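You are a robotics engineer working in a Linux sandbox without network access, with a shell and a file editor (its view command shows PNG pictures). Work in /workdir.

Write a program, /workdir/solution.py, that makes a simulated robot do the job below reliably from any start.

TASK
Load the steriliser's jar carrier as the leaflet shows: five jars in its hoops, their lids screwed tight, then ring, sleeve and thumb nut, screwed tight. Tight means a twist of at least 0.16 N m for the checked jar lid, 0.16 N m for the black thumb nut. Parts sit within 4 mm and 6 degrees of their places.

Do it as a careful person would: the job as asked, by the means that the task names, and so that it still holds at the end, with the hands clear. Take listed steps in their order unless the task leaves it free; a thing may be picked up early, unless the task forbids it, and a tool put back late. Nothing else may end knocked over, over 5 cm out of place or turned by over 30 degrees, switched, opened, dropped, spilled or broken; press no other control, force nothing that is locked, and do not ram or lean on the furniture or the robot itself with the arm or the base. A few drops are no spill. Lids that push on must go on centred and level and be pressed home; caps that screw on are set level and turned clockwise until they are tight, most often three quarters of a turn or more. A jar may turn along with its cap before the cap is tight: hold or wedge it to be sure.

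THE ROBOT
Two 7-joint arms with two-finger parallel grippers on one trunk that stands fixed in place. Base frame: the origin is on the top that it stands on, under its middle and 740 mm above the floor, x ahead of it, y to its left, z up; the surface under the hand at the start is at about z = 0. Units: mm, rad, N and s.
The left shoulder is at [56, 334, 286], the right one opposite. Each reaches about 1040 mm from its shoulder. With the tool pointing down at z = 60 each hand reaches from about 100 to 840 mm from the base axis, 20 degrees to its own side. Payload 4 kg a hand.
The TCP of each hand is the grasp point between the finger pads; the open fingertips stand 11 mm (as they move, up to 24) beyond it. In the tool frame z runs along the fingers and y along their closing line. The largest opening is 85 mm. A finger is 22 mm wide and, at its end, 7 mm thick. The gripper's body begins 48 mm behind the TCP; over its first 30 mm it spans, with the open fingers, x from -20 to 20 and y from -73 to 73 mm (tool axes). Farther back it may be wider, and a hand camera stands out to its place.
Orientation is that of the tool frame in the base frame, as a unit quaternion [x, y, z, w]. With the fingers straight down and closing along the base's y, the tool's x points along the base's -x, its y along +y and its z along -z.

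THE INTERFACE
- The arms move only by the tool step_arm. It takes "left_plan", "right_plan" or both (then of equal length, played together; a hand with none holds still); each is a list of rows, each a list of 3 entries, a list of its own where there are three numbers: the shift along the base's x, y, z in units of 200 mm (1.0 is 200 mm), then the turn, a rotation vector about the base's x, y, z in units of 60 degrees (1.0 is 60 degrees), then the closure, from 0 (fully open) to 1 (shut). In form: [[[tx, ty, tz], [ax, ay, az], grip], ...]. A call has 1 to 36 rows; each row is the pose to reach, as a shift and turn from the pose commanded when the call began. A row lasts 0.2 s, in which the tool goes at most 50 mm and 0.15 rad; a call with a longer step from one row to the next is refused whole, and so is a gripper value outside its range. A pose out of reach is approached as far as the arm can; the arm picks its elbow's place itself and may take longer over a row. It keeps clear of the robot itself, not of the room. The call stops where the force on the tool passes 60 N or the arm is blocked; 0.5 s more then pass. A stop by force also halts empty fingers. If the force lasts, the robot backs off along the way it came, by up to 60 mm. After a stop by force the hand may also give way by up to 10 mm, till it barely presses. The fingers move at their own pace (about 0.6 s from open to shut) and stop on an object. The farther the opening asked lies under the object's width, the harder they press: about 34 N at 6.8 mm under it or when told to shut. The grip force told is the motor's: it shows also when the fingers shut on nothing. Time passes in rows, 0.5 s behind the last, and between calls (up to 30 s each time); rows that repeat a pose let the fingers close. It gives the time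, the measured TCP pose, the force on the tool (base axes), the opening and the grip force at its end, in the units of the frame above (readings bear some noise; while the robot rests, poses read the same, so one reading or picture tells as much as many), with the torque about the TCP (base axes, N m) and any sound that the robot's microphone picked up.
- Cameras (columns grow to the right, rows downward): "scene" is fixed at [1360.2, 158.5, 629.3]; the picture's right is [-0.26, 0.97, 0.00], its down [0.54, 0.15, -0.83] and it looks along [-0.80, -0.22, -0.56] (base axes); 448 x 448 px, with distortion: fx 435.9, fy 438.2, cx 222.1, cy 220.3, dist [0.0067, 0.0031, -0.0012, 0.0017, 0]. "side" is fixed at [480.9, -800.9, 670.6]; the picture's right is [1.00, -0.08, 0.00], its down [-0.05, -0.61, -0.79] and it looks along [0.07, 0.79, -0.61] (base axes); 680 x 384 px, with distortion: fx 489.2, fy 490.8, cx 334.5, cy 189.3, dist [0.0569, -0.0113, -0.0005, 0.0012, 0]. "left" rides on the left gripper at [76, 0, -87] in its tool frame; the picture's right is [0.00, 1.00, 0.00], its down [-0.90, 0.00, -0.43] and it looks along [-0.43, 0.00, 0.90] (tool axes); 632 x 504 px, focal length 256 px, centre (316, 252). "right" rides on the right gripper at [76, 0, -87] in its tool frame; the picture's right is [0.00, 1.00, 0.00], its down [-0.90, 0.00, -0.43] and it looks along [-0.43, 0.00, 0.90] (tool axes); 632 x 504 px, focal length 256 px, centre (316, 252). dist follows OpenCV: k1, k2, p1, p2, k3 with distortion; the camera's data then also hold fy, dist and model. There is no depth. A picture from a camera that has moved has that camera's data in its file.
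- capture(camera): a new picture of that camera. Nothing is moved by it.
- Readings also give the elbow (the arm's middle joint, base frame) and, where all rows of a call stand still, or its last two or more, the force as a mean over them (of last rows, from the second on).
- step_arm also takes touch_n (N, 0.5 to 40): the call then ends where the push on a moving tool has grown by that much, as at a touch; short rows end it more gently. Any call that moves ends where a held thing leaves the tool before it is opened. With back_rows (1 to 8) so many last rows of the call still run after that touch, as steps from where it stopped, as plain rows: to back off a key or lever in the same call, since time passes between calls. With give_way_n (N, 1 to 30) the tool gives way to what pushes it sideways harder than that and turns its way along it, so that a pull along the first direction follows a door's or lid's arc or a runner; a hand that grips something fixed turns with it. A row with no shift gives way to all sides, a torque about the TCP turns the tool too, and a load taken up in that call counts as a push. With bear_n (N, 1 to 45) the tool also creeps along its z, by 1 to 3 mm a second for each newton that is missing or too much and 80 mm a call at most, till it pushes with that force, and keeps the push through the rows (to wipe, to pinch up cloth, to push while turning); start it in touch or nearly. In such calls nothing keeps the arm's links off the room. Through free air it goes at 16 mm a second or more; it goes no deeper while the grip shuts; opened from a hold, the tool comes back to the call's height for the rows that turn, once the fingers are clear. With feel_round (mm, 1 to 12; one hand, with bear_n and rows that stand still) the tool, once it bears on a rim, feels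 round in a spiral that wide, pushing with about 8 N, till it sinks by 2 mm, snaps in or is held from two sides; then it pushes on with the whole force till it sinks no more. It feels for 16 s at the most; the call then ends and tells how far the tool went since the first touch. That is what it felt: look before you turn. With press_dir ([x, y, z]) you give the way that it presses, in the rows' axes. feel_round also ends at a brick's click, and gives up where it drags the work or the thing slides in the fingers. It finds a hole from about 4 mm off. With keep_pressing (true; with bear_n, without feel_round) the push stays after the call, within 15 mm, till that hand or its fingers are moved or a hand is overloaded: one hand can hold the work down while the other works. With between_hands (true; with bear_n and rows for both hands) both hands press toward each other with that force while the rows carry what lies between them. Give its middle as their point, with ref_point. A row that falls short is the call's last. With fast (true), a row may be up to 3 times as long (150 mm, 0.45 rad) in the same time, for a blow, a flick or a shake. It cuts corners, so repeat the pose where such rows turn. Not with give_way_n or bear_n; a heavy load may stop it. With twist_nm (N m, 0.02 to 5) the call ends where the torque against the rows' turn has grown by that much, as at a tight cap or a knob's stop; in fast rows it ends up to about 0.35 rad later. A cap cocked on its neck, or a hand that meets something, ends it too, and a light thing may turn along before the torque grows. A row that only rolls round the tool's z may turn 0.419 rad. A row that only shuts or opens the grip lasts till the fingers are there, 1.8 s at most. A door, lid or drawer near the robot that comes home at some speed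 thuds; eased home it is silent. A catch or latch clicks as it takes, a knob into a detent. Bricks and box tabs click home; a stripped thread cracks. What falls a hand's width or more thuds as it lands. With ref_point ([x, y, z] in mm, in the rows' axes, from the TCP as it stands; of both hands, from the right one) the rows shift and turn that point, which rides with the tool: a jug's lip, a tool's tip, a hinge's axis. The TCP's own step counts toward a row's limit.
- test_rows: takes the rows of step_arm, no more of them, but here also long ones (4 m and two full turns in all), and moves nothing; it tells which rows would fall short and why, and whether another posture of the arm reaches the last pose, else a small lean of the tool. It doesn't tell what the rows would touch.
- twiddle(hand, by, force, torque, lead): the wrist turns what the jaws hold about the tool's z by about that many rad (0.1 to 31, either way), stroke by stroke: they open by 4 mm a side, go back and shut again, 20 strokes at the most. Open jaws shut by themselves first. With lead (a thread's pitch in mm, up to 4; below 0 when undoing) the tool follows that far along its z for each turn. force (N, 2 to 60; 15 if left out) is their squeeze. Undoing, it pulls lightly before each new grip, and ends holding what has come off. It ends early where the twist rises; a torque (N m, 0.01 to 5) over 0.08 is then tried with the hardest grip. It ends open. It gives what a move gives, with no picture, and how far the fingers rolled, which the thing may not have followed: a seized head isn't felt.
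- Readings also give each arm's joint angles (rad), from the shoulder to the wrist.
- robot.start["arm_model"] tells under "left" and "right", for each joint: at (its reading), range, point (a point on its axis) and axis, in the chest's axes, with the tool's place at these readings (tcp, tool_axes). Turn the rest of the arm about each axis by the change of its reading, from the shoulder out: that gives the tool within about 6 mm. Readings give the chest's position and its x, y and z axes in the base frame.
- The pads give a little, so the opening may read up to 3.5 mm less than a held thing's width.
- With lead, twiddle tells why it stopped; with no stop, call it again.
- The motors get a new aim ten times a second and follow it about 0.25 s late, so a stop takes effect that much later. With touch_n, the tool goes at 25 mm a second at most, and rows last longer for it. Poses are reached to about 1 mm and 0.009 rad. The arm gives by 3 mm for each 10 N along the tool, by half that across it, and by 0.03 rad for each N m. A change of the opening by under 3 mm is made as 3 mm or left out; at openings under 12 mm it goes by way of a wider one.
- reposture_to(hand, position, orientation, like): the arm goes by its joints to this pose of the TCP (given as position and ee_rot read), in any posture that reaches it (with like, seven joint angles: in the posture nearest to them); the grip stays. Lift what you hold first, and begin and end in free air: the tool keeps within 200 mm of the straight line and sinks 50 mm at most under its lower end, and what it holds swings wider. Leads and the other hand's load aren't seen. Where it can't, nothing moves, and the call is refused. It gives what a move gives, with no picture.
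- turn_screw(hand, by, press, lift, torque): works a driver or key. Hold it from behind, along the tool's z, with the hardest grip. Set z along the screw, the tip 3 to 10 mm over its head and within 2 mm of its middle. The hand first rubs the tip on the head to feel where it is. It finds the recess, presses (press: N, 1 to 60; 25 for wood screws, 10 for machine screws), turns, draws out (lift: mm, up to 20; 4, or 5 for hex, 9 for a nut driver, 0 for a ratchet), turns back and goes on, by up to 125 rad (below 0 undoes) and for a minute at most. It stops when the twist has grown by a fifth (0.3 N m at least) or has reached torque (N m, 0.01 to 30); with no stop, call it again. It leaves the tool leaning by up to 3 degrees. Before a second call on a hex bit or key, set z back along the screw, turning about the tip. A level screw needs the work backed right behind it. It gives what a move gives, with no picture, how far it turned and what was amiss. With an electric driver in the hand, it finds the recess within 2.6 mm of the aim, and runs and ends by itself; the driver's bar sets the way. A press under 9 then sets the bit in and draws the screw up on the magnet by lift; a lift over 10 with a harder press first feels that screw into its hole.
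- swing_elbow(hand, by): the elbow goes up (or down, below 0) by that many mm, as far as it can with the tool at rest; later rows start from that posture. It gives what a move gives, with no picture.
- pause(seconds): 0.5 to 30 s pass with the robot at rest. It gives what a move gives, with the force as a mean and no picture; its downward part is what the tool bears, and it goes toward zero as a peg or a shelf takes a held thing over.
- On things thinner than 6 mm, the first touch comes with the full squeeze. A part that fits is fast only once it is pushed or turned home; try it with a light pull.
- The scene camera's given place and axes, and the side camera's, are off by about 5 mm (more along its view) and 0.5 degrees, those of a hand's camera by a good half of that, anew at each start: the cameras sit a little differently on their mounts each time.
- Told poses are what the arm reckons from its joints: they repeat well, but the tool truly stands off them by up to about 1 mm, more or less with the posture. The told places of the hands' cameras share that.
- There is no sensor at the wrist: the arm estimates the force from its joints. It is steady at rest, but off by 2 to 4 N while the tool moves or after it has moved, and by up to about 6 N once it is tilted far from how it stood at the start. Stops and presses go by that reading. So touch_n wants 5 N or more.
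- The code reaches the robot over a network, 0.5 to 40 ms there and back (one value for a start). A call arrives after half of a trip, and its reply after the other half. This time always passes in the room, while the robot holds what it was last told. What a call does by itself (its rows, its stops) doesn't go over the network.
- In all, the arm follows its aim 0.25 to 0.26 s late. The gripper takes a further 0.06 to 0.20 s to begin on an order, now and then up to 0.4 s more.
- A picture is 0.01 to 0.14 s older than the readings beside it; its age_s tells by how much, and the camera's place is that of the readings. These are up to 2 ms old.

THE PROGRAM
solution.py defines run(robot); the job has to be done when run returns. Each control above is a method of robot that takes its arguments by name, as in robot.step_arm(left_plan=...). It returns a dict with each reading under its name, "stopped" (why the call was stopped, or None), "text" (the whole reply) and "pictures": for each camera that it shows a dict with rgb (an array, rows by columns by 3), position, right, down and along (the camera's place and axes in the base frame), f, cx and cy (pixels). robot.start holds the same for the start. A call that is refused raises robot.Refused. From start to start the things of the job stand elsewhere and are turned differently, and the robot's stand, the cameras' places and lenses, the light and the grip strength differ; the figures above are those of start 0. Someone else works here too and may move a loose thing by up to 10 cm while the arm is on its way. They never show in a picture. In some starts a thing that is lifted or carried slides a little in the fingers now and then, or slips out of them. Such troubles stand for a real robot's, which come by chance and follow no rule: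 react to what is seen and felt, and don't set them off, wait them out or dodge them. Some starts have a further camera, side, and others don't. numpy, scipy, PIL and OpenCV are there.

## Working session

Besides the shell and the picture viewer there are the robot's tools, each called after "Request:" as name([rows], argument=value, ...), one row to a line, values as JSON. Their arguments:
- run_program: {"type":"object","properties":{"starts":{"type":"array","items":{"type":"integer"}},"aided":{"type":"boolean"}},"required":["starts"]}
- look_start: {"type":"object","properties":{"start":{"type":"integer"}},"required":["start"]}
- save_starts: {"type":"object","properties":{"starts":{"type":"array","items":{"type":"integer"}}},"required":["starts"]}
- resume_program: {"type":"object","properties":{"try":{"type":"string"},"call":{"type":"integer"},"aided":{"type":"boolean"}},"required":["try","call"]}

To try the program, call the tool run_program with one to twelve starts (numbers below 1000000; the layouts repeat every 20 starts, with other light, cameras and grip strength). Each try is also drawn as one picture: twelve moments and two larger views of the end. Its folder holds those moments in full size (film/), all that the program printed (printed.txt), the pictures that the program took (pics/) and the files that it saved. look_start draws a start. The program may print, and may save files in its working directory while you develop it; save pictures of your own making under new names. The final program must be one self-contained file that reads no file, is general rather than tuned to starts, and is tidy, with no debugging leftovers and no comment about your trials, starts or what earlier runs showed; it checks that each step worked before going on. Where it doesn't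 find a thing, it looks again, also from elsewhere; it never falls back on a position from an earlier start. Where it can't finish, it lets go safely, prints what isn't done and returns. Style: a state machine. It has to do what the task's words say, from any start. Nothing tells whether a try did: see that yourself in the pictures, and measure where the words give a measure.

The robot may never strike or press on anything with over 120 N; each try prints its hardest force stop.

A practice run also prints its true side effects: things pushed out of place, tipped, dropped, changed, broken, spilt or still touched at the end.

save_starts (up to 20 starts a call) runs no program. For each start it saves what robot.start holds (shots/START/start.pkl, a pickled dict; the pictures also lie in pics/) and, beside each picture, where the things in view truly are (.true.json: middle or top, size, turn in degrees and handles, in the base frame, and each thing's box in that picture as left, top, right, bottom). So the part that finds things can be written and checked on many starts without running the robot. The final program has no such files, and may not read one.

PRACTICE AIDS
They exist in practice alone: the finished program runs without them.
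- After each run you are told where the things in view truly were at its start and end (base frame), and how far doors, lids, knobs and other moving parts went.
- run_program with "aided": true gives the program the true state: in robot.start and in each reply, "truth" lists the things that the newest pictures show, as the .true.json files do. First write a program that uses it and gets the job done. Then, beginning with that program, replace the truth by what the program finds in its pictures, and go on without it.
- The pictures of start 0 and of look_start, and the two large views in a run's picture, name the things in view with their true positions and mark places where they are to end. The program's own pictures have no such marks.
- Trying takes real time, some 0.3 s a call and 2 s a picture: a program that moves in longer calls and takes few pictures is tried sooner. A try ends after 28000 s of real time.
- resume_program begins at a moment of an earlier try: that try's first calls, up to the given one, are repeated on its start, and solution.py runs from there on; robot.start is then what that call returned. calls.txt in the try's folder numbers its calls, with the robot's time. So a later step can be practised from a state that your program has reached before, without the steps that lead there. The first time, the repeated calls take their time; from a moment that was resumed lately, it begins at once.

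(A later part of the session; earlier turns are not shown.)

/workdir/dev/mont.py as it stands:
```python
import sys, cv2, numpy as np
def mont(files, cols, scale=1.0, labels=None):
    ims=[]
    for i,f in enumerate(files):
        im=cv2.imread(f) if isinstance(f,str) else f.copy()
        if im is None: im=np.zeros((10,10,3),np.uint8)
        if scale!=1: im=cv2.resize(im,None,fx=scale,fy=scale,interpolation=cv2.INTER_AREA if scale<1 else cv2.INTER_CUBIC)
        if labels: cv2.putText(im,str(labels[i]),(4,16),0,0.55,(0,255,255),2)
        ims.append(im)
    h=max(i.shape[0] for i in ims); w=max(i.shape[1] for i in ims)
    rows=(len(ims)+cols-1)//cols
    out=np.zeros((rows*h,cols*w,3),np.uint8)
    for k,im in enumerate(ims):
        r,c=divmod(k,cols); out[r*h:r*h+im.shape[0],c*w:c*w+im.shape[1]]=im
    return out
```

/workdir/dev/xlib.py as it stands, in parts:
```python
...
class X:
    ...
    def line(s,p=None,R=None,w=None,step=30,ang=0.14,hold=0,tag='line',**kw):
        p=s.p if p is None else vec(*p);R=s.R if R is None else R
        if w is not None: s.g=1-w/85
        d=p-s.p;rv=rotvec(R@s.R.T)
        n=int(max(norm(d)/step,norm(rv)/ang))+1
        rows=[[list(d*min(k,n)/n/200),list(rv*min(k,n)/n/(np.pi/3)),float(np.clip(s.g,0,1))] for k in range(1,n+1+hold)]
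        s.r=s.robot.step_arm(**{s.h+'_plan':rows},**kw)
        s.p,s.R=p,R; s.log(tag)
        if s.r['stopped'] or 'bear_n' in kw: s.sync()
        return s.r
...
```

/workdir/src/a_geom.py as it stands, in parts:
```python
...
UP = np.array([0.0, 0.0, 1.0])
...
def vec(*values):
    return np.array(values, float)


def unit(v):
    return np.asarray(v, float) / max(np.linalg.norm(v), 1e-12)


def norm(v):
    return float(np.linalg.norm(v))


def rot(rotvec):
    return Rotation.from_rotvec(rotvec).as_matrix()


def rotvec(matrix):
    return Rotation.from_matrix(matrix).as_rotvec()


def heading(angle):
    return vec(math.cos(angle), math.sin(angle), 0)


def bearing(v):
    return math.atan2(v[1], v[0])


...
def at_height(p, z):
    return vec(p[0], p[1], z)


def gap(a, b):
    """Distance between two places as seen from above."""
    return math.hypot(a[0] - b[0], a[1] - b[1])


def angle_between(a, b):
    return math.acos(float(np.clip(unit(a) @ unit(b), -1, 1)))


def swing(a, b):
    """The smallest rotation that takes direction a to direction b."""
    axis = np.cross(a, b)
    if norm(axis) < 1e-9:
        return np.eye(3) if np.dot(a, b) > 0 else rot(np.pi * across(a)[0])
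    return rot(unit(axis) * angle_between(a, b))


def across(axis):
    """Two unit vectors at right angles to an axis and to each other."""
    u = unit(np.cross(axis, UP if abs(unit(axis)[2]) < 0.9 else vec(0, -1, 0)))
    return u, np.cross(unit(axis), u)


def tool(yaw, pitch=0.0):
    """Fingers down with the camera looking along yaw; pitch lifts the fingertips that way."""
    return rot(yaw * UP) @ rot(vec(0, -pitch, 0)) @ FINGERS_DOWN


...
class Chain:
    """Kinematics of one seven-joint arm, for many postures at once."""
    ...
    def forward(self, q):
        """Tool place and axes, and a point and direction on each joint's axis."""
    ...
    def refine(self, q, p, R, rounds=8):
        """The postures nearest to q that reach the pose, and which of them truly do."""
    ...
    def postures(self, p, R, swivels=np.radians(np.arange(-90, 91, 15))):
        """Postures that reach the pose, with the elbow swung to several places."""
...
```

```bash
cd /workdir; cat > src/b_world.py <<'E'


# ---------------------------------------------------------------- the things and the room they take

SIZES = {"jar": (27.0, 66.0), "lid": (26.0, 10.5), "ring": (73.2, 22.0), "sleeve": (10.0, 40.0), "nut": (16.0, 17.0)}
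COUNTS = {"jar": 5, "lid": 5, "ring": 1, "sleeve": 1, "nut": 1}
HUB_RADIUS, RING_THICKNESS = 11.0, 3.0
BOARD_TOP, BOARD_HALF = 12.0, vec(345, 170)
PLATE_TOP, PLATE_RADIUS = 17.0, 103.0
HOOP_TOP, HOOP_CIRCLE = 48.0, 66.0
POST_TOP, POST_RADIUS = 171.0, 4.0
LEAFLET_SIZE = vec(420, 193, 265)
FIFTH = 2 * np.pi / 5


class Trouble(Exception):
    """A step did not work out."""


class Thing:
    """A round part: its middle, its axis (foot to top) and its turn about the vertical."""

    def __init__(self, kind, centre, axis=UP, spin=0.0):
        self.kind, self.centre, self.axis, self.spin = kind, np.array(centre, float), unit(axis), spin
        self.radius, self.height = SIZES[kind]
        self.fitted = False

    def __repr__(self):
        return "%s at (%.1f, %.1f, %.1f), tilted %.0f deg" % (self.kind, *self.centre, math.degrees(self.tilt))

    @property
    def tilt(self):
        return angle_between(self.axis, UP)

    @property
    def top(self):
        return self.centre + self.axis * self.height / 2

    @property
    def foot(self):
        return self.centre - self.axis * self.height / 2

    @property
    def grip_width(self):
        return 2 * (HUB_RADIUS if self.kind == "ring" else self.radius)

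    def moved(self, R, shift):
        spin = bearing(R @ swing(UP, self.axis) @ heading(self.spin))
        return Thing(self.kind, R @ self.centre + shift, R @ self.axis, spin)

    def adopt(self, other):
        self.centre, self.axis, self.spin = other.centre, other.axis, other.spin

    def cylinders(self):
        if self.kind != "ring":
            return [(self.centre, self.axis, self.radius, self.height / 2)]
        return [(self.centre, self.axis, HUB_RADIUS, self.height / 2),
                (self.foot + self.axis * RING_THICKNESS / 2, self.axis, self.radius, RING_THICKNESS / 2)]

    def shell(self):
        """Points on the outside, for clearance checks."""
        rims = [circle(c + a * h * end, a, r, 12 if r < 40 else 30)
                for c, a, r, h in self.cylinders() for end in ((-1, 0, 1) if h > 10 else (-1, 1))]
        return np.vstack(rims + [self.foot[None]])


def circle(centre, axis, radius, count):
    u, v = across(axis)
    t = np.arange(count)[:, None] * 2 * np.pi / count
    return centre + radius * (np.cos(t) * u + np.sin(t) * v)


class Flat:
    """The place and turn of something that stands level: carrier, board or leaflet."""

    def __init__(self, x, y, yaw):
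        self.centre, self.yaw = vec(x, y, 0), float(yaw)

    def __repr__(self):
        return "(%.1f, %.1f), turned %.1f deg" % (*self.centre[:2], math.degrees(self.yaw))

    def to_base(self, local):
        return np.asarray(local) @ rot(self.yaw * UP).T + self.centre

    def to_local(self, points):
        return (np.asarray(points) - self.centre) @ rot(self.yaw * UP)


def box_distance(local, half):
    d = np.abs(local) - half
    return np.linalg.norm(np.maximum(d, 0), axis=-1) + np.minimum(d.max(-1), 0)


class World:
    """What is known of the table."""

    def __init__(self):
        self.things = []
        self.carrier = self.board = self.leaflet = None
        self.pegs = []

    def of(self, kind, fitted=None):
        return [t for t in self.things if t.kind == kind and fitted in (None, t.fitted)]

    def hoop(self, index):
        return self.carrier.centre + HOOP_CIRCLE * heading(self.carrier.yaw + index * FIFTH)

    def within_board(self, p):
        """How far a place lies inside the board's edge; below zero outside."""
        return -float(box_distance(self.board.to_local(p)[:2], BOARD_HALF))

    def floor(self, p):
        return BOARD_TOP if self.within_board(p) > 0 else 0.0

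    def distance(self, points, skip=()):
        """Distance of points from the nearest thing; skip may name things, "floor" and "carrier"."""
        shapes = [(vec(-90, 0, 330), unit(vec(-0.3, 0, 1)), 75, 400), (vec(0, 0, 45), UP, 75, 45)]
        shapes += [c for t in self.things if t not in skip for c in t.cylinders()]
        shapes += [(at_height(peg, 19), UP, 5, 7) for peg in self.pegs]
        if self.carrier is not None and "carrier" not in skip:
            shapes += [(at_height(self.carrier.centre, HOOP_TOP / 2), UP, PLATE_RADIUS, HOOP_TOP / 2),
                       (at_height(self.carrier.centre, POST_TOP / 2), UP, POST_RADIUS, POST_TOP / 2)]
        centres, axes, radii, halves = (np.array(column) for column in zip(*shapes))
        flat = points.reshape(-1, 3)
        along = flat @ axes.T - (centres * axes).sum(1)
        square = (flat ** 2).sum(1)[:, None] - 2 * flat @ centres.T + (centres ** 2).sum(1)
        side, end = np.sqrt(np.maximum(square - along ** 2, 0)) - radii, np.abs(along) - halves
        d = np.where((side > 0) & (end > 0), np.sqrt(side ** 2 + end ** 2), np.maximum(side, end)).min(1)
        if "floor" not in skip:
            d = np.minimum(d, flat[:, 2])
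            if self.board is not None:
                d = np.minimum(d, box_distance(self.board.to_local(flat), vec(*BOARD_HALF, BOARD_TOP)))
        return np.minimum(d, self.leaflet_distance(flat)).reshape(points.shape[:-1])

    def leaflet_distance(self, points):
        """The leaflet leans back towards its +y; until it is found it may be anywhere."""
        _, depth, height = LEAFLET_SIZE
        if self.leaflet is None:
            return points[:, 2] - height + 10
        local = self.leaflet.to_local(points) - UP * height / 2
        face = local @ unit(vec(0, -height, depth))
        return np.maximum(box_distance(local, LEAFLET_SIZE / 2), face) - 6


# ---------------------------------------------------------------- the arms

FULL_OPENING = 85.0


def fingertip(opening):
    """How far the fingertips stand beyond the TCP."""
    return float(np.interp(opening, [0, 20, 32, 52, 60, 72, 85], [24, 24, 23.3, 20.5, 18.7, 15.4, 11]))


def hand_spheres(opening):
    """Spheres (x, y, z, radius) in the tool frame that cover the gripper."""
    y, tip, shut = opening / 2, fingertip(opening), 1 - opening / FULL_OPENING
    half = [(x, y + out, tip - back, 0) for x in (-11, 0, 11)
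            for out, back in ((0, 0), (7, 0), (0, 12), (12, 10), (0, 25), (13, 24), (0, 38), (14, 38))]
    outer = np.linspace(vec(y + 24, tip - 54), vec(62 - 7 * shut ** 2, -88 + 23 * shut), 4)
    inner = np.linspace(vec(y + 8, tip - 48), vec(13, -82), 4)
    half += [(x, a, b, 10) for x in (-8, 8) for a, b in np.vstack([outer, inner])]
    half += [(0, 10, -66, 18), (0, 28, -82, 20), (-42, 4, -92, 15), (-42, 4, -110, 15), (58, 24, -153, 25)]
    half += [(27 * math.cos(a), 27 * math.sin(a), -108, 13) for a in np.radians([22, 67, 112, 157])]
    middle = [(82, 0, -99, 20), (52, 0, -114, 11), (58, 0, -153, 25)]
    middle += [(0, 0, z, 41) for z in (-135, -170, -205, -240, -275)]
    return np.vstack([half, np.array(half) * vec(1, -1, 1, 1), middle])


def link_spheres(points):
    """Centres and radii of spheres that cover the links, from the foot to the wrist."""
    shoulder, elbow, wrist = points[:, 1], points[:, 3], points[:, 5]
    foot = points[:, 0] * vec(1, 1, 0)
    centres = [foot + UP * z for z in (25, 70, 115, 160, 205)] + [shoulder]
    centres += [shoulder + (elbow - shoulder) * k / 7 for k in range(1, 8)]
    centres += [elbow + (wrist - elbow) * k / 6 for k in range(1, 7)]
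    radii = vec(58, 58, 56, 56, 62, 80, 70, 60, 54, 54, 58, 66, 76, 64, 54, 48, 48, 52, 60)
    return np.stack(centres, axis=1), radii


def between(start, end, count):
    """Evenly spaced poses after start, up to end."""
    turn = rotvec(end[1] @ start[1].T)
    return [(start[0] + (end[0] - start[0]) * k / count, rot(turn * k / count) @ start[1])
            for k in range(1, count + 1)]


def steps_between(start, end, shift, turn):
    return int(max(norm(end[0] - start[0]) / shift, norm(rotvec(end[1] @ start[1].T)) / turn)) + 1


class Rig:
    """The robot with its newest reading."""

    def __init__(self, robot, world):
        self.robot, self.world, self.reading = robot, world, robot.start
        self.hands = [Hand(self, "left"), Hand(self, "right")]

    def call(self, name, **arguments):
        try:
            self.reading = getattr(self.robot, name)(**arguments)
        except self.robot.Refused as refusal:
            raise Trouble("%s was refused: %s" % (name, refusal))
        return self.reading


class Hand:
    """One arm: where it can go without touching anything, and moving it there."""

    def __init__(self, rig, side):
        self.rig, self.world, self.side = rig, rig.world, side
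        self.chain = Chain(rig.reading["arm_model"][side], np.array(rig.reading["chest position"]))
        self.aim, self.asked = self.pose, self.opening
        self.load = self.held = None
        self.random = np.random.default_rng(0)

    def read(self, name):
        return np.array(self.rig.reading["%s_%s" % (self.side, name)], float)

    @property
    def pose(self):
        return self.read("position"), Rotation.from_quat(self.read("ee_rot")).as_matrix()

    @property
    def joints(self):
        return self.read("joint angles")

    @property
    def opening(self):
        return float(self.read("gripper_width"))

    @property
    def other(self):
        return next(hand for hand in self.rig.hands if hand is not self)

    def spheres(self, q, opening=None):
        p, R, points, _ = self.chain.forward(q)
        hand = hand_spheres(self.opening if opening is None else opening)
        links, radii = link_spheres(points)
        return p[:, None] + hand[:, :3] @ R.transpose(0, 2, 1), hand[:, 3], links, radii

    def hand_room(self, pose, opening, skip=()):
        hand = hand_spheres(opening)
        return float((self.world.distance(pose[0] + hand[:, :3] @ pose[1].T, skip) - hand[:, 3]).min())

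    def link_room(self, q, other=True):
        """Room between the arm's links and the things, and between the arm and the robot itself."""
        hand, hand_radii, links, radii = self.spheres(q)
        room = (self.world.distance(links[:, 6:]) - radii[6:]).min(1)
        big = hand_radii >= 15
        moving, moving_radii = np.hstack([links[:, 6:], hand[:, big]]), np.r_[radii[6:], hand_radii[big]]
        own = np.linalg.norm(moving[:, 11:, None] - links[:, None, :8], axis=-1) - moving_radii[11:, None] - radii[:8]
        theirs, their_radii, their_links, their_link_radii = self.other.spheres(self.other.joints)
        fixed = np.vstack([their_links[0], theirs[0, big]]) if other else their_links[0, :6]
        fixed_radii = np.r_[their_link_radii, their_radii[big]][:len(fixed)]
        apart = np.linalg.norm(moving[:, :, None] - fixed, axis=-1) - moving_radii[:, None] - fixed_radii
        return np.minimum(room, np.minimum(own.min((1, 2)) + 10, apart.min((1, 2)) - (25 if other else -10)))

    def travel_room(self, q):
        """Room of the whole arm with its load; the links count as needing 10 mm more."""
        p, R, _, _ = self.chain.forward(q)
        hand = hand_spheres(self.opening)
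        if self.load is not None:
            hand = np.vstack([hand, np.pad(self.held.shell(), ((0, 0), (0, 1)))])
        points = p[:, None] + hand[:, :3] @ R.transpose(0, 2, 1)
        room = (self.world.distance(points, [self.load]) - hand[:, 3]).min(1)
        return np.minimum(room, self.link_room(q) - 10)

    def follow(self, q, poses, other=False):
        """Of postures at the first pose, those that get along straight lines through the others."""
        start = q = q[self.link_room(q, other) > 15] if len(q) else q
        slack = self.chain.slack(q)
        for a, b in zip(poses, poses[1:]):
            for p, R in between(a, b, steps_between(a, b, 60, 0.5)):
                if not len(q):
                    break
                q, good = self.chain.refine(q, p, R)
                good &= (self.chain.slack(q) > 0.1) & (q[:, 3] > 0.3) & (self.link_room(q, other) > 15)
                start, q, slack = start[good], q[good], np.minimum(slack, self.chain.slack(q))[good]
        return start, slack

    def posture_for(self, poses, origin=None):
        """The best posture from which to go through these poses, and its cost; None where there is none."""
        q, slack = self.follow(self.chain.postures(*poses[0]), poses)
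        if not len(q):
            return None, math.inf
        origin = self.joints if origin is None else origin
        change = np.abs(q - origin)
        cost = (change.max(1) + 0.15 * change.sum(1) + 0.8 * np.abs(q[:, 2]) + 6 * np.maximum(0.3 - slack, 0)
                + 3 * np.maximum(0.7 - q[:, 3], 0) + np.maximum(50 - self.link_room(q, False), 0) / 25)
        return q[cost.argmin()], float(cost.min())

    def line(self, p=None, R=None, opening=None, pace=45.0, turn=0.14, dwell=0, **stops):
        """Goes straight to a pose; tells whether the call was stopped on the way."""
        goal = (self.aim[0] if p is None else np.array(p, float), self.aim[1] if R is None else R)
        self.asked = self.asked if opening is None else float(np.clip(opening, 0, FULL_OPENING))
        count = min(steps_between(self.aim, goal, pace, turn), 36 - dwell)
        rows = [[((q - self.aim[0]) / 200).tolist(), (rotvec(S @ self.aim[1].T) / (np.pi / 3)).tolist(),
                 float(np.clip(1 - self.asked / FULL_OPENING, 0, 1))]
                for q, S in between(self.aim, goal, count) + [goal] * dwell]
        stopped = self.rig.call("step_arm", **{self.side + "_plan": rows}, **stops)["stopped"]
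        missed = norm(self.pose[0] - goal[0]) > 3 or norm(rotvec(self.pose[1] @ goal[1].T)) > 0.04
        self.aim = self.pose if stopped or missed or "bear_n" in stops else goal
        if not stops and (stopped or missed):
            raise Trouble("the %s hand did not get where it was sent (%s)" % (self.side, stopped))
        return bool(stopped)

    def set_opening(self, opening):
        self.line(opening=opening, dwell=1)

    def trim(self, p, R, within=0.35):
        """Repeats small moves until the measured pose is the wanted one."""
        self.line(p, R)
        for _ in range(4):
            at, axes = self.pose
            if gap(at, p) < within and norm(rotvec(R @ axes.T)) < 0.008:
                break
            self.line(self.aim[0] + 0.8 * (p - at), rot(0.8 * rotvec(R @ axes.T)) @ self.aim[1])
        self.aim = (np.array(p, float), R)

    def free_between(self, a, b, room):
        count = int(np.abs(b - a).max() / 0.12 + np.abs(b - a)[:4].max() / 0.03) + 2
        q = np.linspace(a, b, count)
        moved = np.linalg.norm(self.chain.forward(q)[0][:, None] - room[0], axis=-1)
        needed = np.minimum(18, (room[1] + 0.15 * moved).min(1))
        return all((self.travel_room(q[i::4]) >= needed[i::4]).all() for i in range(min(4, count)))

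    def raised(self, q, lift):
        """A posture like q with the hand higher, or as much of that as the arm allows."""
        p, R, _, _ = self.chain.forward(q)
        up, good = self.chain.refine(q, p[0] + UP * lift, R[0], 14)
        if good[0] and self.chain.slack(up)[0] > 0.08 and up[0, 3] > 0.25:
            return up[0]
        return q - vec(0, np.sign(q[1]) * lift / max(gap(p[0], self.chain.shoulder), 300), 0, 0, 0, 0, 0)

    def route(self, goal):
        """Postures to pass on a free way to the goal posture."""
        start = self.joints
        ends = np.array([start, goal])
        room = (self.chain.forward(ends)[0], self.travel_room(ends) - 1)
        if room[1][1] < 0:
            return None

        def shortened(way):
            if not all(self.free_between(a, b, room) for a, b in zip(way, way[1:]) if a is not b):
                return None
            kept = [way[0]]
            for here, after in zip(way[1:], way[2:]):
                if not self.free_between(kept[-1], after, room):
                    kept.append(here)
            return kept[1:] + [goal]

        if self.free_between(start, goal, room):
            return [goal]
        heights = room[0][:, 2]
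        for level in sorted(set(heights.max() + vec(0, 45, 100)) | {240, 300, 370, 440}):
            tops = [self.raised(q, level - z) if level > z + 10 else q for q, z in zip((start, goal), heights)]
            way = shortened([start, *tops, goal])
            if way:
                return way
        for _ in range(120):
            tops = [self.raised(q, self.random.uniform(20, 300)) for q in (start, goal)]
            middle = (tops[0] + tops[1]) / 2 + self.random.normal(size=7) * vec(0.4, 0.3, 0.4, 0.3, 0.3, 0.3, 0.6)
            if self.chain.slack(middle) > 0.1 and middle[3] > 0.3 and self.travel_room(middle)[0] > 25:
                way = shortened([start, tops[0], middle, tops[1], goal])
                if way:
                    return way
        return None

    def travel(self, goal):
        """Goes to a posture through free air, in pieces short enough to be followed as planned."""
        way = self.route(goal)
        if way is None:
            raise Trouble("the %s arm has no free way" % self.side)
        for q in way:
            start = self.joints
            if np.abs(q - start).max() < 0.01:
                continue
            for piece in np.linspace(start, q, self.pieces(start, q) + 1)[1:]:
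                p, R, _, _ = self.chain.forward(piece)
                stopped = self.rig.call("reposture_to", hand=self.side, position=p[0].tolist(), like=piece.tolist(),
                                        orientation=Rotation.from_matrix(R[0]).as_quat().tolist())["stopped"]
                self.aim = (p[0], R[0])
                if stopped or norm(self.pose[0] - p[0]) > 4:
                    self.aim = self.pose
                    raise Trouble("the %s arm was held up on its way (%s)" % (self.side, stopped))

    def pieces(self, a, b):
        for count in range(1, 6):
            path = self.chain.forward(np.linspace(a, b, 8 * count + 1))[0]
            parts = [path[8 * i:8 * i + 9] for i in range(count)]
            if all(np.linalg.norm(part - np.linspace(part[0], part[-1], 9), axis=1).max() < 130
                   and part[:, 2].min() > min(part[0, 2], part[-1, 2]) - 30 for part in parts):
                return count
        return 6

    def go(self, poses):
        """Goes to the first of these poses in a posture from which the others can be reached."""
        q, _ = self.posture_for(poses)
        if q is None:
            raise Trouble("the %s hand cannot reach there" % self.side)
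        self.travel(q)
E
cat > dev/log.py <<'E'

import time as _time, os as _os
np.set_printoptions(precision=2,suppress=True,linewidth=250)
_T0=_time.time()
def LOG(*a):
    with open('log.txt','a') as f: print('%5.0f'%(_time.time()-_T0),*a,file=f)
_call=Rig.call
def _logged(self,name,**kw):
    try: r=_call(self,name,**kw)
    except Trouble as e:
        LOG('   REFUSED',name,e); raise
    h=kw.get('hand') or ('left' if 'left_plan' in kw else 'right' if 'right_plan' in kw else None)
    if h:
        R=Rotation.from_quat(r[h+'_ee_rot']).as_matrix()
        ex=[l[:170] for l in r['text'].split('\n') if not l.startswith(('left_','right_','time','chest')) and 'allow' not in l]
        LOG('   #%d'%self.robot._n,name[:4],h[0],'t%.0f'%r['time'],r[h+'_position'],'yaw %.0f tilt %.1f'%(np.degrees(bearing(-R[:,0])),np.degrees(angle_between(R[:,2],-UP))),'Fz',r[h+'_wrist_force'][2],'Tz',r[h+'_torque'][2],'w',r[h+'_gripper_width'],r[h+'_gripper_force'],{k:v for k,v in kw.items() if k not in ('hand','position','like','orientation','left_plan','right_plan')} or '',*ex)
    else: LOG('   #%d'%self.robot._n,name,kw)
    return r
Rig.call=_logged
E
cat > dev/x4.py <<'E'
KN={'small rillettes jar':'jar','checked jar lid':'lid','clamping ring':'ring','wooden sleeve':'sleeve','black thumb nut':'nut'}
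def truth_world(T):
    w=World()
    for t in T:
        if t['name'] in KN: w.things.append(Thing(KN[t['name']],t['centre']))
        f=Flat(*t['centre'][:2],np.radians(t['yaw']))
        if t['name']=='leaflet': w.leaflet=f
        if t['name']=='jar board': w.board=f
        if t['name']=='jar carrier': f.yaw+=np.pi/2; w.carrier=f
    return w
def run(robot):
    w=truth_world(robot.start['truth']); w.carrier.centre=vec(463.1,-10.5,0)
    rig=Rig(robot,w); L,H=rig.hands
    def T(name,p,cam='right'):
        r=rig.call('capture',camera=cam)
        out=[min([t for t in r['truth'] if n in t['name']],key=lambda t:gap(t['centre'],p)) for n in name]
        LOG([(t['name'][-7:],t['centre'],t['yaw'],t['tilt'],t['foot_top_z']) for t in out]); return out
    def pick(H,t,z,yaw,w0):
        H.go([(at_height(t.centre,z+70),tool(yaw)),(at_height(t.centre,z),tool(yaw))]); H.set_opening(w0)
        H.trim(at_height(t.centre,z+30),tool(yaw)); H.line(at_height(t.centre,z)); H.set_opening(0)
        H.load=t; H.held=t.moved(H.pose[1].T,-H.pose[1].T@H.pose[0]); H.line(at_height(t.centre,z+70))
    near=lambda k,p:min(w.of(k),key=lambda t:gap(t.centre,p))
    for n,(jp,lp,k,press) in enumerate((((488,-219),(555,-159),2,6),((357,-207),(631,-111),1,20))):
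        jar=near('jar',jp); pick(H,jar,75,1.7,75)
        P=w.hoop(k); yaw=bearing(w.carrier.centre-P)
        if k==1: yaw+=np.pi
        H.go([(at_height(P,150),tool(yaw)),(at_height(P,75),tool(yaw))]); H.trim(at_height(P,120),tool(yaw))
        H.line(at_height(P,72),pace=5,touch_n=6); H.set_opening(68); H.line(at_height(P,150)); H.load=None
        jar.centre=vec(*T(['rill'],P)[0]['centre']); P=jar.centre
        lid=near('lid',lp); pick(H,lid,34.5,1.7,64)
        H.go([(at_height(P,150),tool(yaw+0.7)),(at_height(P,95),tool(yaw+0.7)),(at_height(P,95),tool(yaw-0.7))]);T(['lid','rill'],P); H.trim(at_height(P,115),tool(yaw+0.7))
        H.line(at_height(P,90),pace=3,touch_n=5); T(['lid','rill'],P)
        for s in range(6):
            for j in range(2):
                st=H.line(at_height(P,H.aim[0][2]),tool(yaw-0.7*j),turn=0.12,bear_n=press,twist_nm=0.45)
                if st: break
            T(['lid','rill','carr'],P)
            z=H.pose[0][2]
            H.set_opening(60); H.line(at_height(P,z),tool(yaw+0.7),turn=0.4); H.set_opening(0)
        H.set_opening(64); H.line(at_height(P,160)); H.load=None; lid.centre=at_height(P,82); T(['lid','rill'],P)
E
cat src/a_geom.py src/b_world.py dev/log.py dev/x4.py > solution.py
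```

```text
(no output)
```

Request:
run_program(starts=[0], aided=true)

```text
start 0: the program crashed; ended at 24 s after 12 calls; force stops 0; side effects: none; picture: runs/005_start0/film.png
truly, at the start (base frame, mm): jar carrier middle [463.0, -11.0, 92.0], turned 45.0 degrees; small rillettes jar middle [308.0, -127.0, 45.0], turned 91.0 degrees; small rillettes jar middle [258.0, -248.0, 45.0], turned -28.0 degrees; small rillettes jar middle [488.0, -219.0, 45.0], turned 45.0 degrees; small rillettes jar middle [329.0, -309.0, 45.0], turned -168.0 degrees; small rillettes jar middle [357.0, -207.0, 45.0], turned 15.0 degrees; clamping ring middle [567.0, 196.0, 23.0], turned 42.0 degrees; wooden sleeve middle [865.0, 90.0, 20.0], turned 64.0 degrees; checked jar lid middle [555.0, -159.0, 17.0], turned 45.0 degrees; checked jar lid middle [631.0, -111.0, 17.0], turned -144.0 degrees; checked jar lid middle [685.0, 77.0, 17.0], turned -48.0 degrees; checked jar lid middle [761.0, -11.0, 15.0], turned -89.0 degrees; checked jar lid middle [787.0, 316.0, 5.0], turned -33.0 degrees; black thumb nut middle [705.0, 252.0, 11.0], turned -80.0 degrees; leaflet middle [275.0, 186.0, 133.0], turned 42.0 degrees; jar board middle [488.0, -35.0, 13.0], turned 45.0 degrees
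truly, at the end (base frame, mm): jar carrier middle [409.0, -23.0, 92.0], turned 42.0 degrees; small rillettes jar middle [308.0, -127.0, 45.0], turned 91.0 degrees; small rillettes jar middle [258.0, -248.0, 45.0], turned -28.0 degrees; small rillettes jar middle [545.0, -128.0, 39.0], turned 171.0 degrees; small rillettes jar middle [329.0, -309.0, 45.0], turned -168.0 degrees; small rillettes jar middle [357.0, -207.0, 45.0], turned 15.0 degrees; clamping ring middle [567.0, 196.0, 23.0], turned 42.0 degrees; wooden sleeve middle [865.0, 90.0, 20.0], turned 64.0 degrees; checked jar lid middle [584.0, -165.0, 17.0], turned 54.0 degrees; checked jar lid middle [631.0, -111.0, 17.0], turned -144.0 degrees; checked jar lid middle [685.0, 77.0, 17.0], turned -48.0 degrees; checked jar lid middle [761.0, -11.0, 15.0], turned -89.0 degrees; checked jar lid middle [787.0, 316.0, 5.0], turned -33.0 degrees; black thumb nut middle [705.0, 252.0, 11.0], turned -80.0 degrees; jar board middle [488.0, -35.0, 13.0], turned 45.0 degrees; leaflet middle [275.0, 186.0, 133.0], turned 42.0 degrees
Traceback (most recent call last):
  File "solution.py", line 610, in run
    lid=near('lid',lp); pick(H,lid,34.5,1.7,64)
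                        ~~~~^^^^^^^^^^^^^^^^^^^
  File "solution.py", line 599, in pick
    H.go([(at_height(t.centre,z+70),tool(yaw)),(at_height(t.centre,z),tool(yaw))]); H.set_opening(w0)
    ~~~~^^^^^^^^^^^^^^^^^^^^^^^^^^^^^^^^^^^^^^^^^^^^^^^^^^^^^^^^^^^^^^^^^^^^^^^^^^
  File "solution.py", line 558, in go
    q, _ = self.posture_for(poses)
           ~~~~~~~~~~~~~~~~^^^^^^^
  File "solution.py", line 443, in posture_for
    q, slack = self.follow(self.chain.postures(*poses[0]), poses)
               ~~~~~~~~~~~^^^^^^^^^^^^^^^^^^^^^^^^^^^^^^^^^^^^^^^
  File "solution.py", line 430, in follow
    start = q = q[self.link_room(q, other) > 15] if len(q) else q
                  ~~~~~~~~~~~~~~^^^^^^^^^^
  File "solution.py", line 407, in link_room
    hand, hand_radii, links, radii = self.spheres(q)
                                     ~~~~~~~~~~~~^^^
  File "solution.py", line 397, in spheres
    hand = hand_spheres(self.opening if opening is None else opening)
                        ^^^^^^^^^^^^
  File "solution.py", line 389, in opening
    return float(self.read("gripper_width"))
                 ~~~~~~~~~^^^^^^^^^^^^^^^^^
  File "solution.py", line 377, in read
    return np.array(self.rig.reading["%s_%s" % (self.side, name)], float)
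                    ~~~~~~~~~~~~~~~~^^^^^^^^^^^^^^^^^^^^^^^^^^^^^
KeyError: 'right_gripper_width'
```

```bash
cd /workdir; d=runs/$(ls runs | tail -1); ls $d; grep -vE "capture" $d/log.txt | grep -E "bear|touch|^ *[0-9]+ \[|REF|reach" | sed "s/'bear_n'/b/; s/'twist_nm'/tw/; s/step r//" | cut -c1-250 | head -60
```

```text
calls.txt
film
film.png
log.txt
pics
printed.txt
solution.py
   23    #10  t22 [473.4, -76.0, 111.2] yaw 99 tilt 0.2 Fz -2.1 Tz -0.09 w 54.0 33.6 {'touch_n': 6} stopped in row 4 (right hand): the force on the tool changed by as much as was asked; the commanded pose now lies on the row's line, as far along as t
   28 [('tes jar', [545.0, -128.0, 39.0], 171.0, 90, [8.0, 70.0])]
```

```bash
cd /workdir; d=runs/005_start0; cut -c1-160 $d/log.txt; ls $d/film; python3 - <<'E'
exec(open('dev/common.py').read())
f=sorted(glob.glob('runs/005_start0/film/*.png'))
cv2.imwrite('v/a.png',mont([cv2.imread(x)[80:300,110:330] for x in f],6,1.3,[x[-10:-4] for x in f]))
E
```

```text
   10    #2 repo r t13 [488.3, -218.6, 145.1] yaw 97 tilt 0.3 Fz 1.6 Tz -0.01 w 85.1 0.1 
   12    #3 step r t14 [488.3, -219.2, 144.7] yaw 97 tilt 0.2 Fz 1.3 Tz 0.04 w 75.3 0.1 
   12    #4 step r t15 [488.1, -219.1, 104.8] yaw 97 tilt 0.1 Fz 0.0 Tz -0.08 w 75.3 0.1 
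   13    #5 step r t16 [488.2, -219.3, 75.3] yaw 97 tilt 0.2 Fz 1.1 Tz -0.05 w 75.3 0.0 
   17    #6 step r t18 [487.9, -219.3, 75.3] yaw 97 tilt 0.2 Fz 1.1 Tz -0.06 w 54.0 33.5 
   19    #7 step r t19 [487.9, -219.6, 145.5] yaw 97 tilt 0.1 Fz -2.2 Tz -0.01 w 54.0 33.6 
   21    #8 repo r t20 [473.6, -74.9, 149.2] yaw 99 tilt 0.1 Fz -2.0 Tz -0.15 w 54.0 33.5 
   21    #9 step r t21 [473.6, -75.4, 120.0] yaw 99 tilt 0.2 Fz -3.2 Tz -0.06 w 54.0 32.9 
   23    #10 step r t22 [473.4, -76.0, 111.2] yaw 99 tilt 0.2 Fz -2.1 Tz -0.09 w 54.0 33.6 {'touch_n': 6} stopped in row 4 (right hand): the force on the tool c
   26    #11 step r t23 [473.4, -76.0, 111.3] yaw 99 tilt 0.2 Fz -0.2 Tz -0.1 w 68.0 0.0 
   27    #12 step r t24 [473.4, -75.2, 150.7] yaw 99 tilt 0.3 Fz -1.1 Tz -0.2 w 68.0 0.1 
   28    #13 capture {'camera': 'right'}
   28 [('tes jar', [545.0, -128.0, 39.0], 171.0, 90, [8.0, 70.0])]
00_0s.png
01_0s.png
02_13s.png
03_13s.png
04_13s.png
05_19s.png
06_19s.png
07_24s.png
08_24s.png
09_24s.png
10_24s.png
11_24s.png
```

View /workdir/v/a.png

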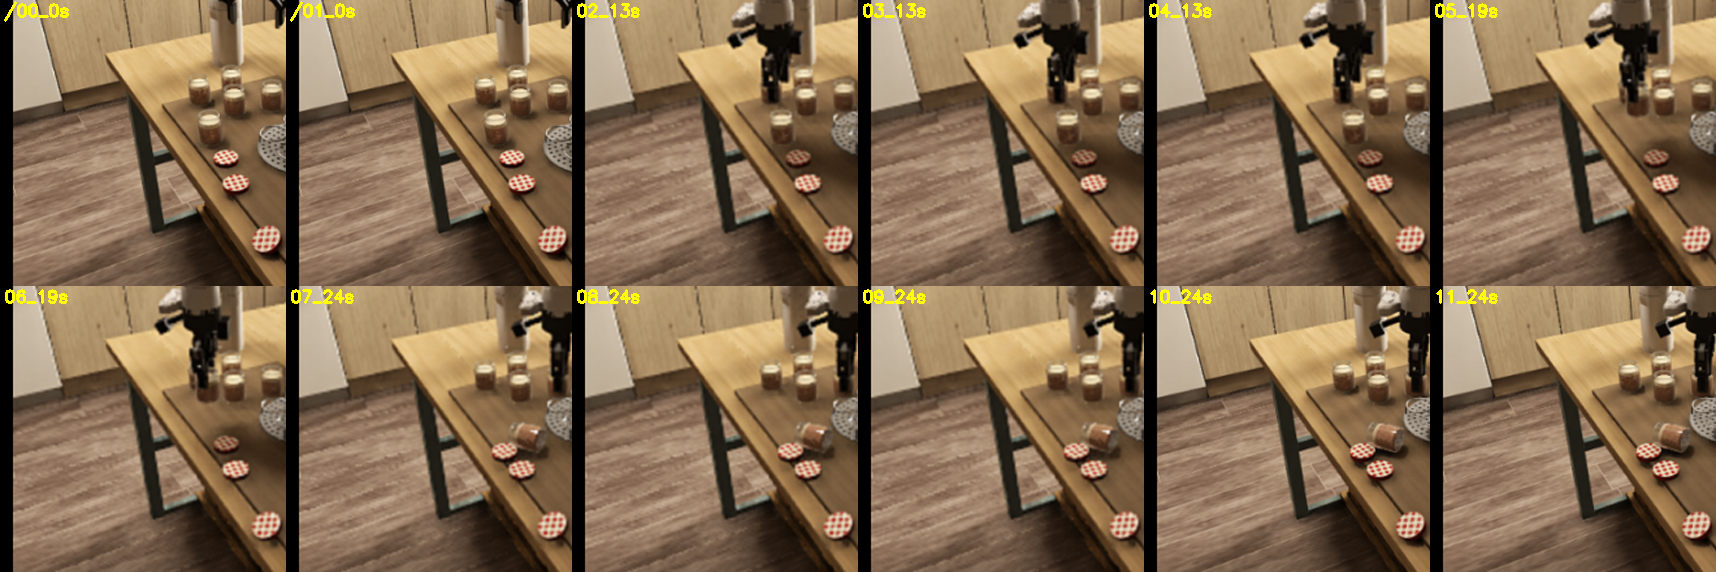

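```bash
cd /workdir; python3 - <<'E'
s=open('src/b_world.py').read()
s=s.replace('''            self.reading = getattr(self.robot, name)(**arguments)
        except self.robot.Refused as refusal:
            raise Trouble("%s was refused: %s" % (name, refusal))
        return self.reading
''','''            reply = getattr(self.robot, name)(**arguments)
        except self.robot.Refused as refusal:
            raise Trouble("%s was refused: %s" % (name, refusal))
        self.reading = {**self.reading, **reply}
        return reply
''')
open('src/b_world.py','w').write(s)
s=open('dev/x4.py').read()
s=s.replace('''        P=w.hoop(k); yaw=bearing(w.carrier.centre-P)
        if k==1: yaw+=np.pi
        H.go([(at_height(P,150),tool(yaw)),(at_height(P,75),tool(yaw))]); H.trim''','''        for rep in range(2):
            P=w.hoop(k); yaw=bearing(w.carrier.centre-P)
            if k==1: yaw+=np.pi
            H.go([(at_height(P,150),tool(yaw)),(at_height(P,75),tool(yaw))])
            c=T(['carr'],P)[0]; w.carrier=Flat(*c['centre'][:2],np.radians(c['yaw']+90))
        P=w.hoop(k)
        H.trim''')
open('dev/x4.py','w').write(s)
E
cat src/a_geom.py src/b_world.py dev/log.py dev/x4.py > solution.py
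```

```text
(no output)
```

Request:
run_program(starts=[0], aided=true)

```text
start 0: the program crashed; ended at 58 s after 45 calls; force stops 0; side effects: none; picture: runs/006_start0/film.png
truly, at the start (base frame, mm): jar carrier middle [463.0, -11.0, 92.0], turned 45.0 degrees; small rillettes jar middle [308.0, -127.0, 45.0], turned 91.0 degrees; small rillettes jar middle [258.0, -248.0, 45.0], turned -28.0 degrees; small rillettes jar middle [488.0, -219.0, 45.0], turned 45.0 degrees; small rillettes jar middle [329.0, -309.0, 45.0], turned -168.0 degrees; small rillettes jar middle [357.0, -207.0, 45.0], turned 15.0 degrees; clamping ring middle [567.0, 196.0, 23.0], turned 42.0 degrees; wooden sleeve middle [865.0, 90.0, 20.0], turned 64.0 degrees; checked jar lid middle [555.0, -159.0, 17.0], turned 45.0 degrees; checked jar lid middle [631.0, -111.0, 17.0], turned -144.0 degrees; checked jar lid middle [685.0, 77.0, 17.0], turned -48.0 degrees; checked jar lid middle [761.0, -11.0, 15.0], turned -89.0 degrees; checked jar lid middle [787.0, 316.0, 5.0], turned -33.0 degrees; black thumb nut middle [705.0, 252.0, 11.0], turned -80.0 degrees; leaflet middle [275.0, 186.0, 133.0], turned 42.0 degrees; jar board middle [488.0, -35.0, 13.0], turned 45.0 degrees
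truly, at the end (base frame, mm): jar carrier middle [463.0, -11.0, 92.0], turned 45.0 degrees; small rillettes jar middle [308.0, -127.0, 45.0], turned 91.0 degrees; small rillettes jar middle [258.0, -248.0, 45.0], turned -28.0 degrees; small rillettes jar middle [474.0, -76.0, 53.0], turned 14.0 degrees; small rillettes jar middle [329.0, -309.0, 45.0], turned -168.0 degrees; small rillettes jar middle [357.0, -207.0, 45.0], turned 15.0 degrees; clamping ring middle [567.0, 196.0, 23.0], turned 42.0 degrees; wooden sleeve middle [865.0, 90.0, 20.0], turned 64.0 degrees; checked jar lid middle [474.0, -76.0, 84.0], turned -73.0 degrees; checked jar lid middle [631.0, -111.0, 17.0], turned -144.0 degrees; checked jar lid middle [685.0, 77.0, 17.0], turned -48.0 degrees; checked jar lid middle [761.0, -11.0, 15.0], turned -89.0 degrees; checked jar lid middle [787.0, 316.0, 5.0], turned -33.0 degrees; black thumb nut middle [704.0, 252.0, 11.0], turned -80.0 degrees; jar board middle [488.0, -35.0, 13.0], turned 45.0 degrees; leaflet middle [275.0, 186.0, 133.0], turned 42.0 degrees
Traceback (most recent call last):
  File "solution.py", line 624, in run
    H.set_opening(60); H.line(at_height(P,z),tool(yaw+0.7),turn=0.4); H.set_opening(0)
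                       ~~~~~~^^^^^^^^^^^^^^^^^^^^^^^^^^^^^^^^^^^^^^^
  File "solution.py", line 465, in line
    raise Trouble("the %s hand did not get where it was sent (%s)" % (self.side, stopped))
<run_path>.Trouble: the right hand did not get where it was sent (None)
```

```bash
cd /workdir; d=runs/$(ls runs | tail -1); grep -vE "capture" $d/log.txt | grep -E "bear|touch|^ *[0-9]+ \[|REF|reach" | sed "s/'bear_n'/b/; s/'twist_nm'/tw/; s/step r//; s/\.0,/,/g; s/\.0\]/]/g" | cut -c1-210 | head -60
```

```text
   17 [('carrier', [463, -11, 92], 45, 0, [12, 171])]
   18 [('carrier', [463, -11, 92], 45, 0, [12, 171])]
   25    #17  t27 [473.7, -76.5, 83.5] yaw 99 tilt 0.0 Fz -2.5 Tz 0.03 w 54.0 34.1 {'touch_n': 6} stopped in row 10 (right hand): the force on the tool changed by as much as was asked; the commanded pose now li
   27 [('tes jar', [474, -76, 53], 47, 0, [20, 86])]
   37 [('jar lid', [474, -76, 133], 87, 0, [127, 138]), ('tes jar', [474, -76, 53], 47, 0, [20, 86])]
   45    #34  t43 [474.6, -76, 102.6] yaw 139 tilt 0.2 Fz 0.6 Tz -0.01 w 52.1 33.7 {'touch_n': 5} stopped in row 7 (right hand): the force on the tool changed by as much as was asked; the commanded pose now lie
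   45 [('jar lid', [475, -76, 85], 87, 0, [80, 91]), ('tes jar', [475, -76, 53], 47, 0, [20, 86])]
   50    #36  t45 [474.9, -75.3, 101.9] yaw 99 tilt 0.1 Fz 5.1 Tz -0.03 w 52.1 33.9 {b: 6, tw: 0.45}
   56    #37  t47 [473.5, -76.3, 101.6] yaw 59 tilt 0.4 Fz 5.9 Tz -0.19 w 52.1 33.2 {b: 6, tw: 0.45}
   56 [('jar lid', [473, -76, 85], 8, 0, [79, 90]), ('tes jar', [473, -76, 53], 29, 0, [20, 86]), ('carrier', [463, -11, 92], 45, 0, [12, 171])]
   68    #42  t53 [474.4, -75.9, 98.5] yaw 99 tilt 0.2 Fz 3.6 Tz 0.0 w 52.1 33.4 {b: 6, tw: 0.45}
   73    #43  t55 [474.1, -76, 98.1] yaw 59 tilt 0.1 Fz 5.8 Tz 0.07 w 52.1 33.6 {b: 6, tw: 0.45}
   73 [('jar lid', [474, -75, 84], -73, 0, [79, 89]), ('tes jar', [474, -75, 53], 14, 0, [20, 86]), ('carrier', [463, -11, 92], 45, 0, [12, 171])]
```

```bash
cd /workdir; d=runs/$(ls runs | tail -1); sed -n '/#33/,$p' $d/log.txt | grep -v capture | sed "s/'bear_n'/b/; s/'twist_nm'/tw/; s/step r//; s/\.0,/,/g; s/\.0\]/]/g" | cut -c1-130 | grep '#'; python3 - <<'E'
exec(open('dev/common.py').read())
f=sorted(glob.glob('runs/006_start0/pics/*_right.png'))[2:]
cv2.imwrite('v/a.png',mont([cv2.imread(x)[120:440,130:500] for x in f],3,1.5,[x[-13:-4] for x in f]))
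E
```

```text
   41    #33  t41 [475, -76.5, 115.5] yaw 139 tilt 0.2 Fz -0.4 Tz -0.1 w 52.1 33.7 
   45    #34  t43 [474.6, -76, 102.6] yaw 139 tilt 0.2 Fz 0.6 Tz -0.01 w 52.1 33.7 {'touch_n': 5} stopped in row 7 (right hand): t
   50    #36  t45 [474.9, -75.3, 101.9] yaw 99 tilt 0.1 Fz 5.1 Tz -0.03 w 52.1 33.9 {b: 6, tw: 0.45}
   56    #37  t47 [473.5, -76.3, 101.6] yaw 59 tilt 0.4 Fz 5.9 Tz -0.19 w 52.1 33.2 {b: 6, tw: 0.45}
   58    #39  t48 [473.2, -76.4, 101.6] yaw 59 tilt 0.3 Fz 0.3 Tz -0.21 w 59.9 0.1 
   59    #40  t50 [473.3, -76.3, 99] yaw 139 tilt 0.4 Fz -0.4 Tz -0.02 w 59.9 0.1 
   62    #41  t51 [473.5, -76.6, 98.9] yaw 139 tilt 0.4 Fz -0.6 Tz -0.04 w 52.1 33.9 
   68    #42  t53 [474.4, -75.9, 98.5] yaw 99 tilt 0.2 Fz 3.6 Tz 0.0 w 52.1 33.4 {b: 6, tw: 0.45}
   73    #43  t55 [474.1, -76, 98.1] yaw 59 tilt 0.1 Fz 5.8 Tz 0.07 w 52.1 33.6 {b: 6, tw: 0.45}
   76    #45  t56 [473.9, -76.2, 98.1] yaw 59 tilt 0.1 Fz -0.7 Tz 0.04 w 60.8 0.0 
   77    #46  t58 [473.6, -76.3, 95] yaw 140 tilt 0.5 Fz 0.2 Tz -0.15 w 60.8 0.1 
```

View /workdir/v/a.png

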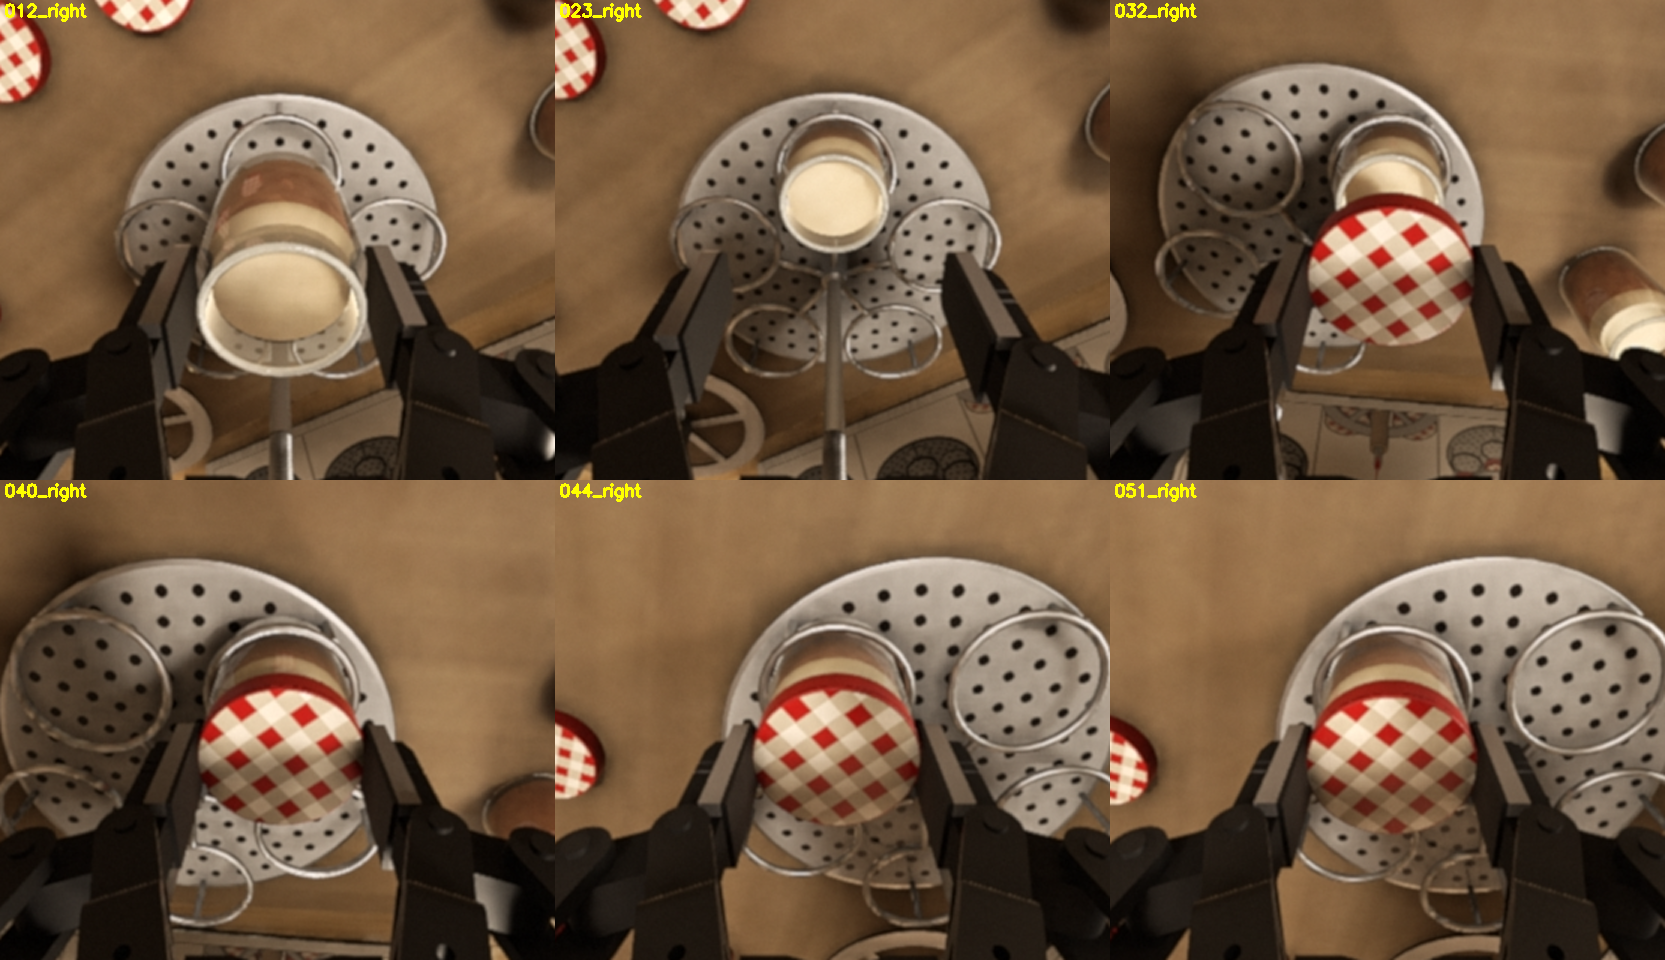

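```bash
cd /workdir; python3 - <<'E'
s=open('dev/x4.py').read()
a=s.index("        for s in range(6):"); b=s.index("        H.set_opening(64)")
s=s[:a]+'''        for s in range(8):
            st=H.line(at_height(P,H.aim[0][2]),tool(yaw-0.7),turn=0.12,bear_n=press,twist_nm=0.45)
            z=H.pose[0][2]
            T(['lid','rill','carr'],P)
            H.set_opening(60); H.aim=(H.aim[0]-UP*(1+0.35*press),H.aim[1]); H.line(at_height(P,z),tool(yaw+0.7),turn=0.4,twist_nm=(0.1,0.15,0.2,0.25)[s%4]); H.aim=H.pose;H.line(at_height(P,z),tool(yaw+0.7),turn=0.4); H.set_opening(0)
'''+s[b:]
s=s.replace("2,6),","2,20),").replace("1,20))","1,12))")
open('dev/x4.py','w').write(s)
E
sed -i 's/PLATE_TOP, PLATE_RADIUS = 17.0/PLATE_TOP, PLATE_RADIUS = 20.0/' src/b_world.py
cat src/a_geom.py src/b_world.py dev/log.py dev/x4.py > solution.py
```

```text
(no output)
```

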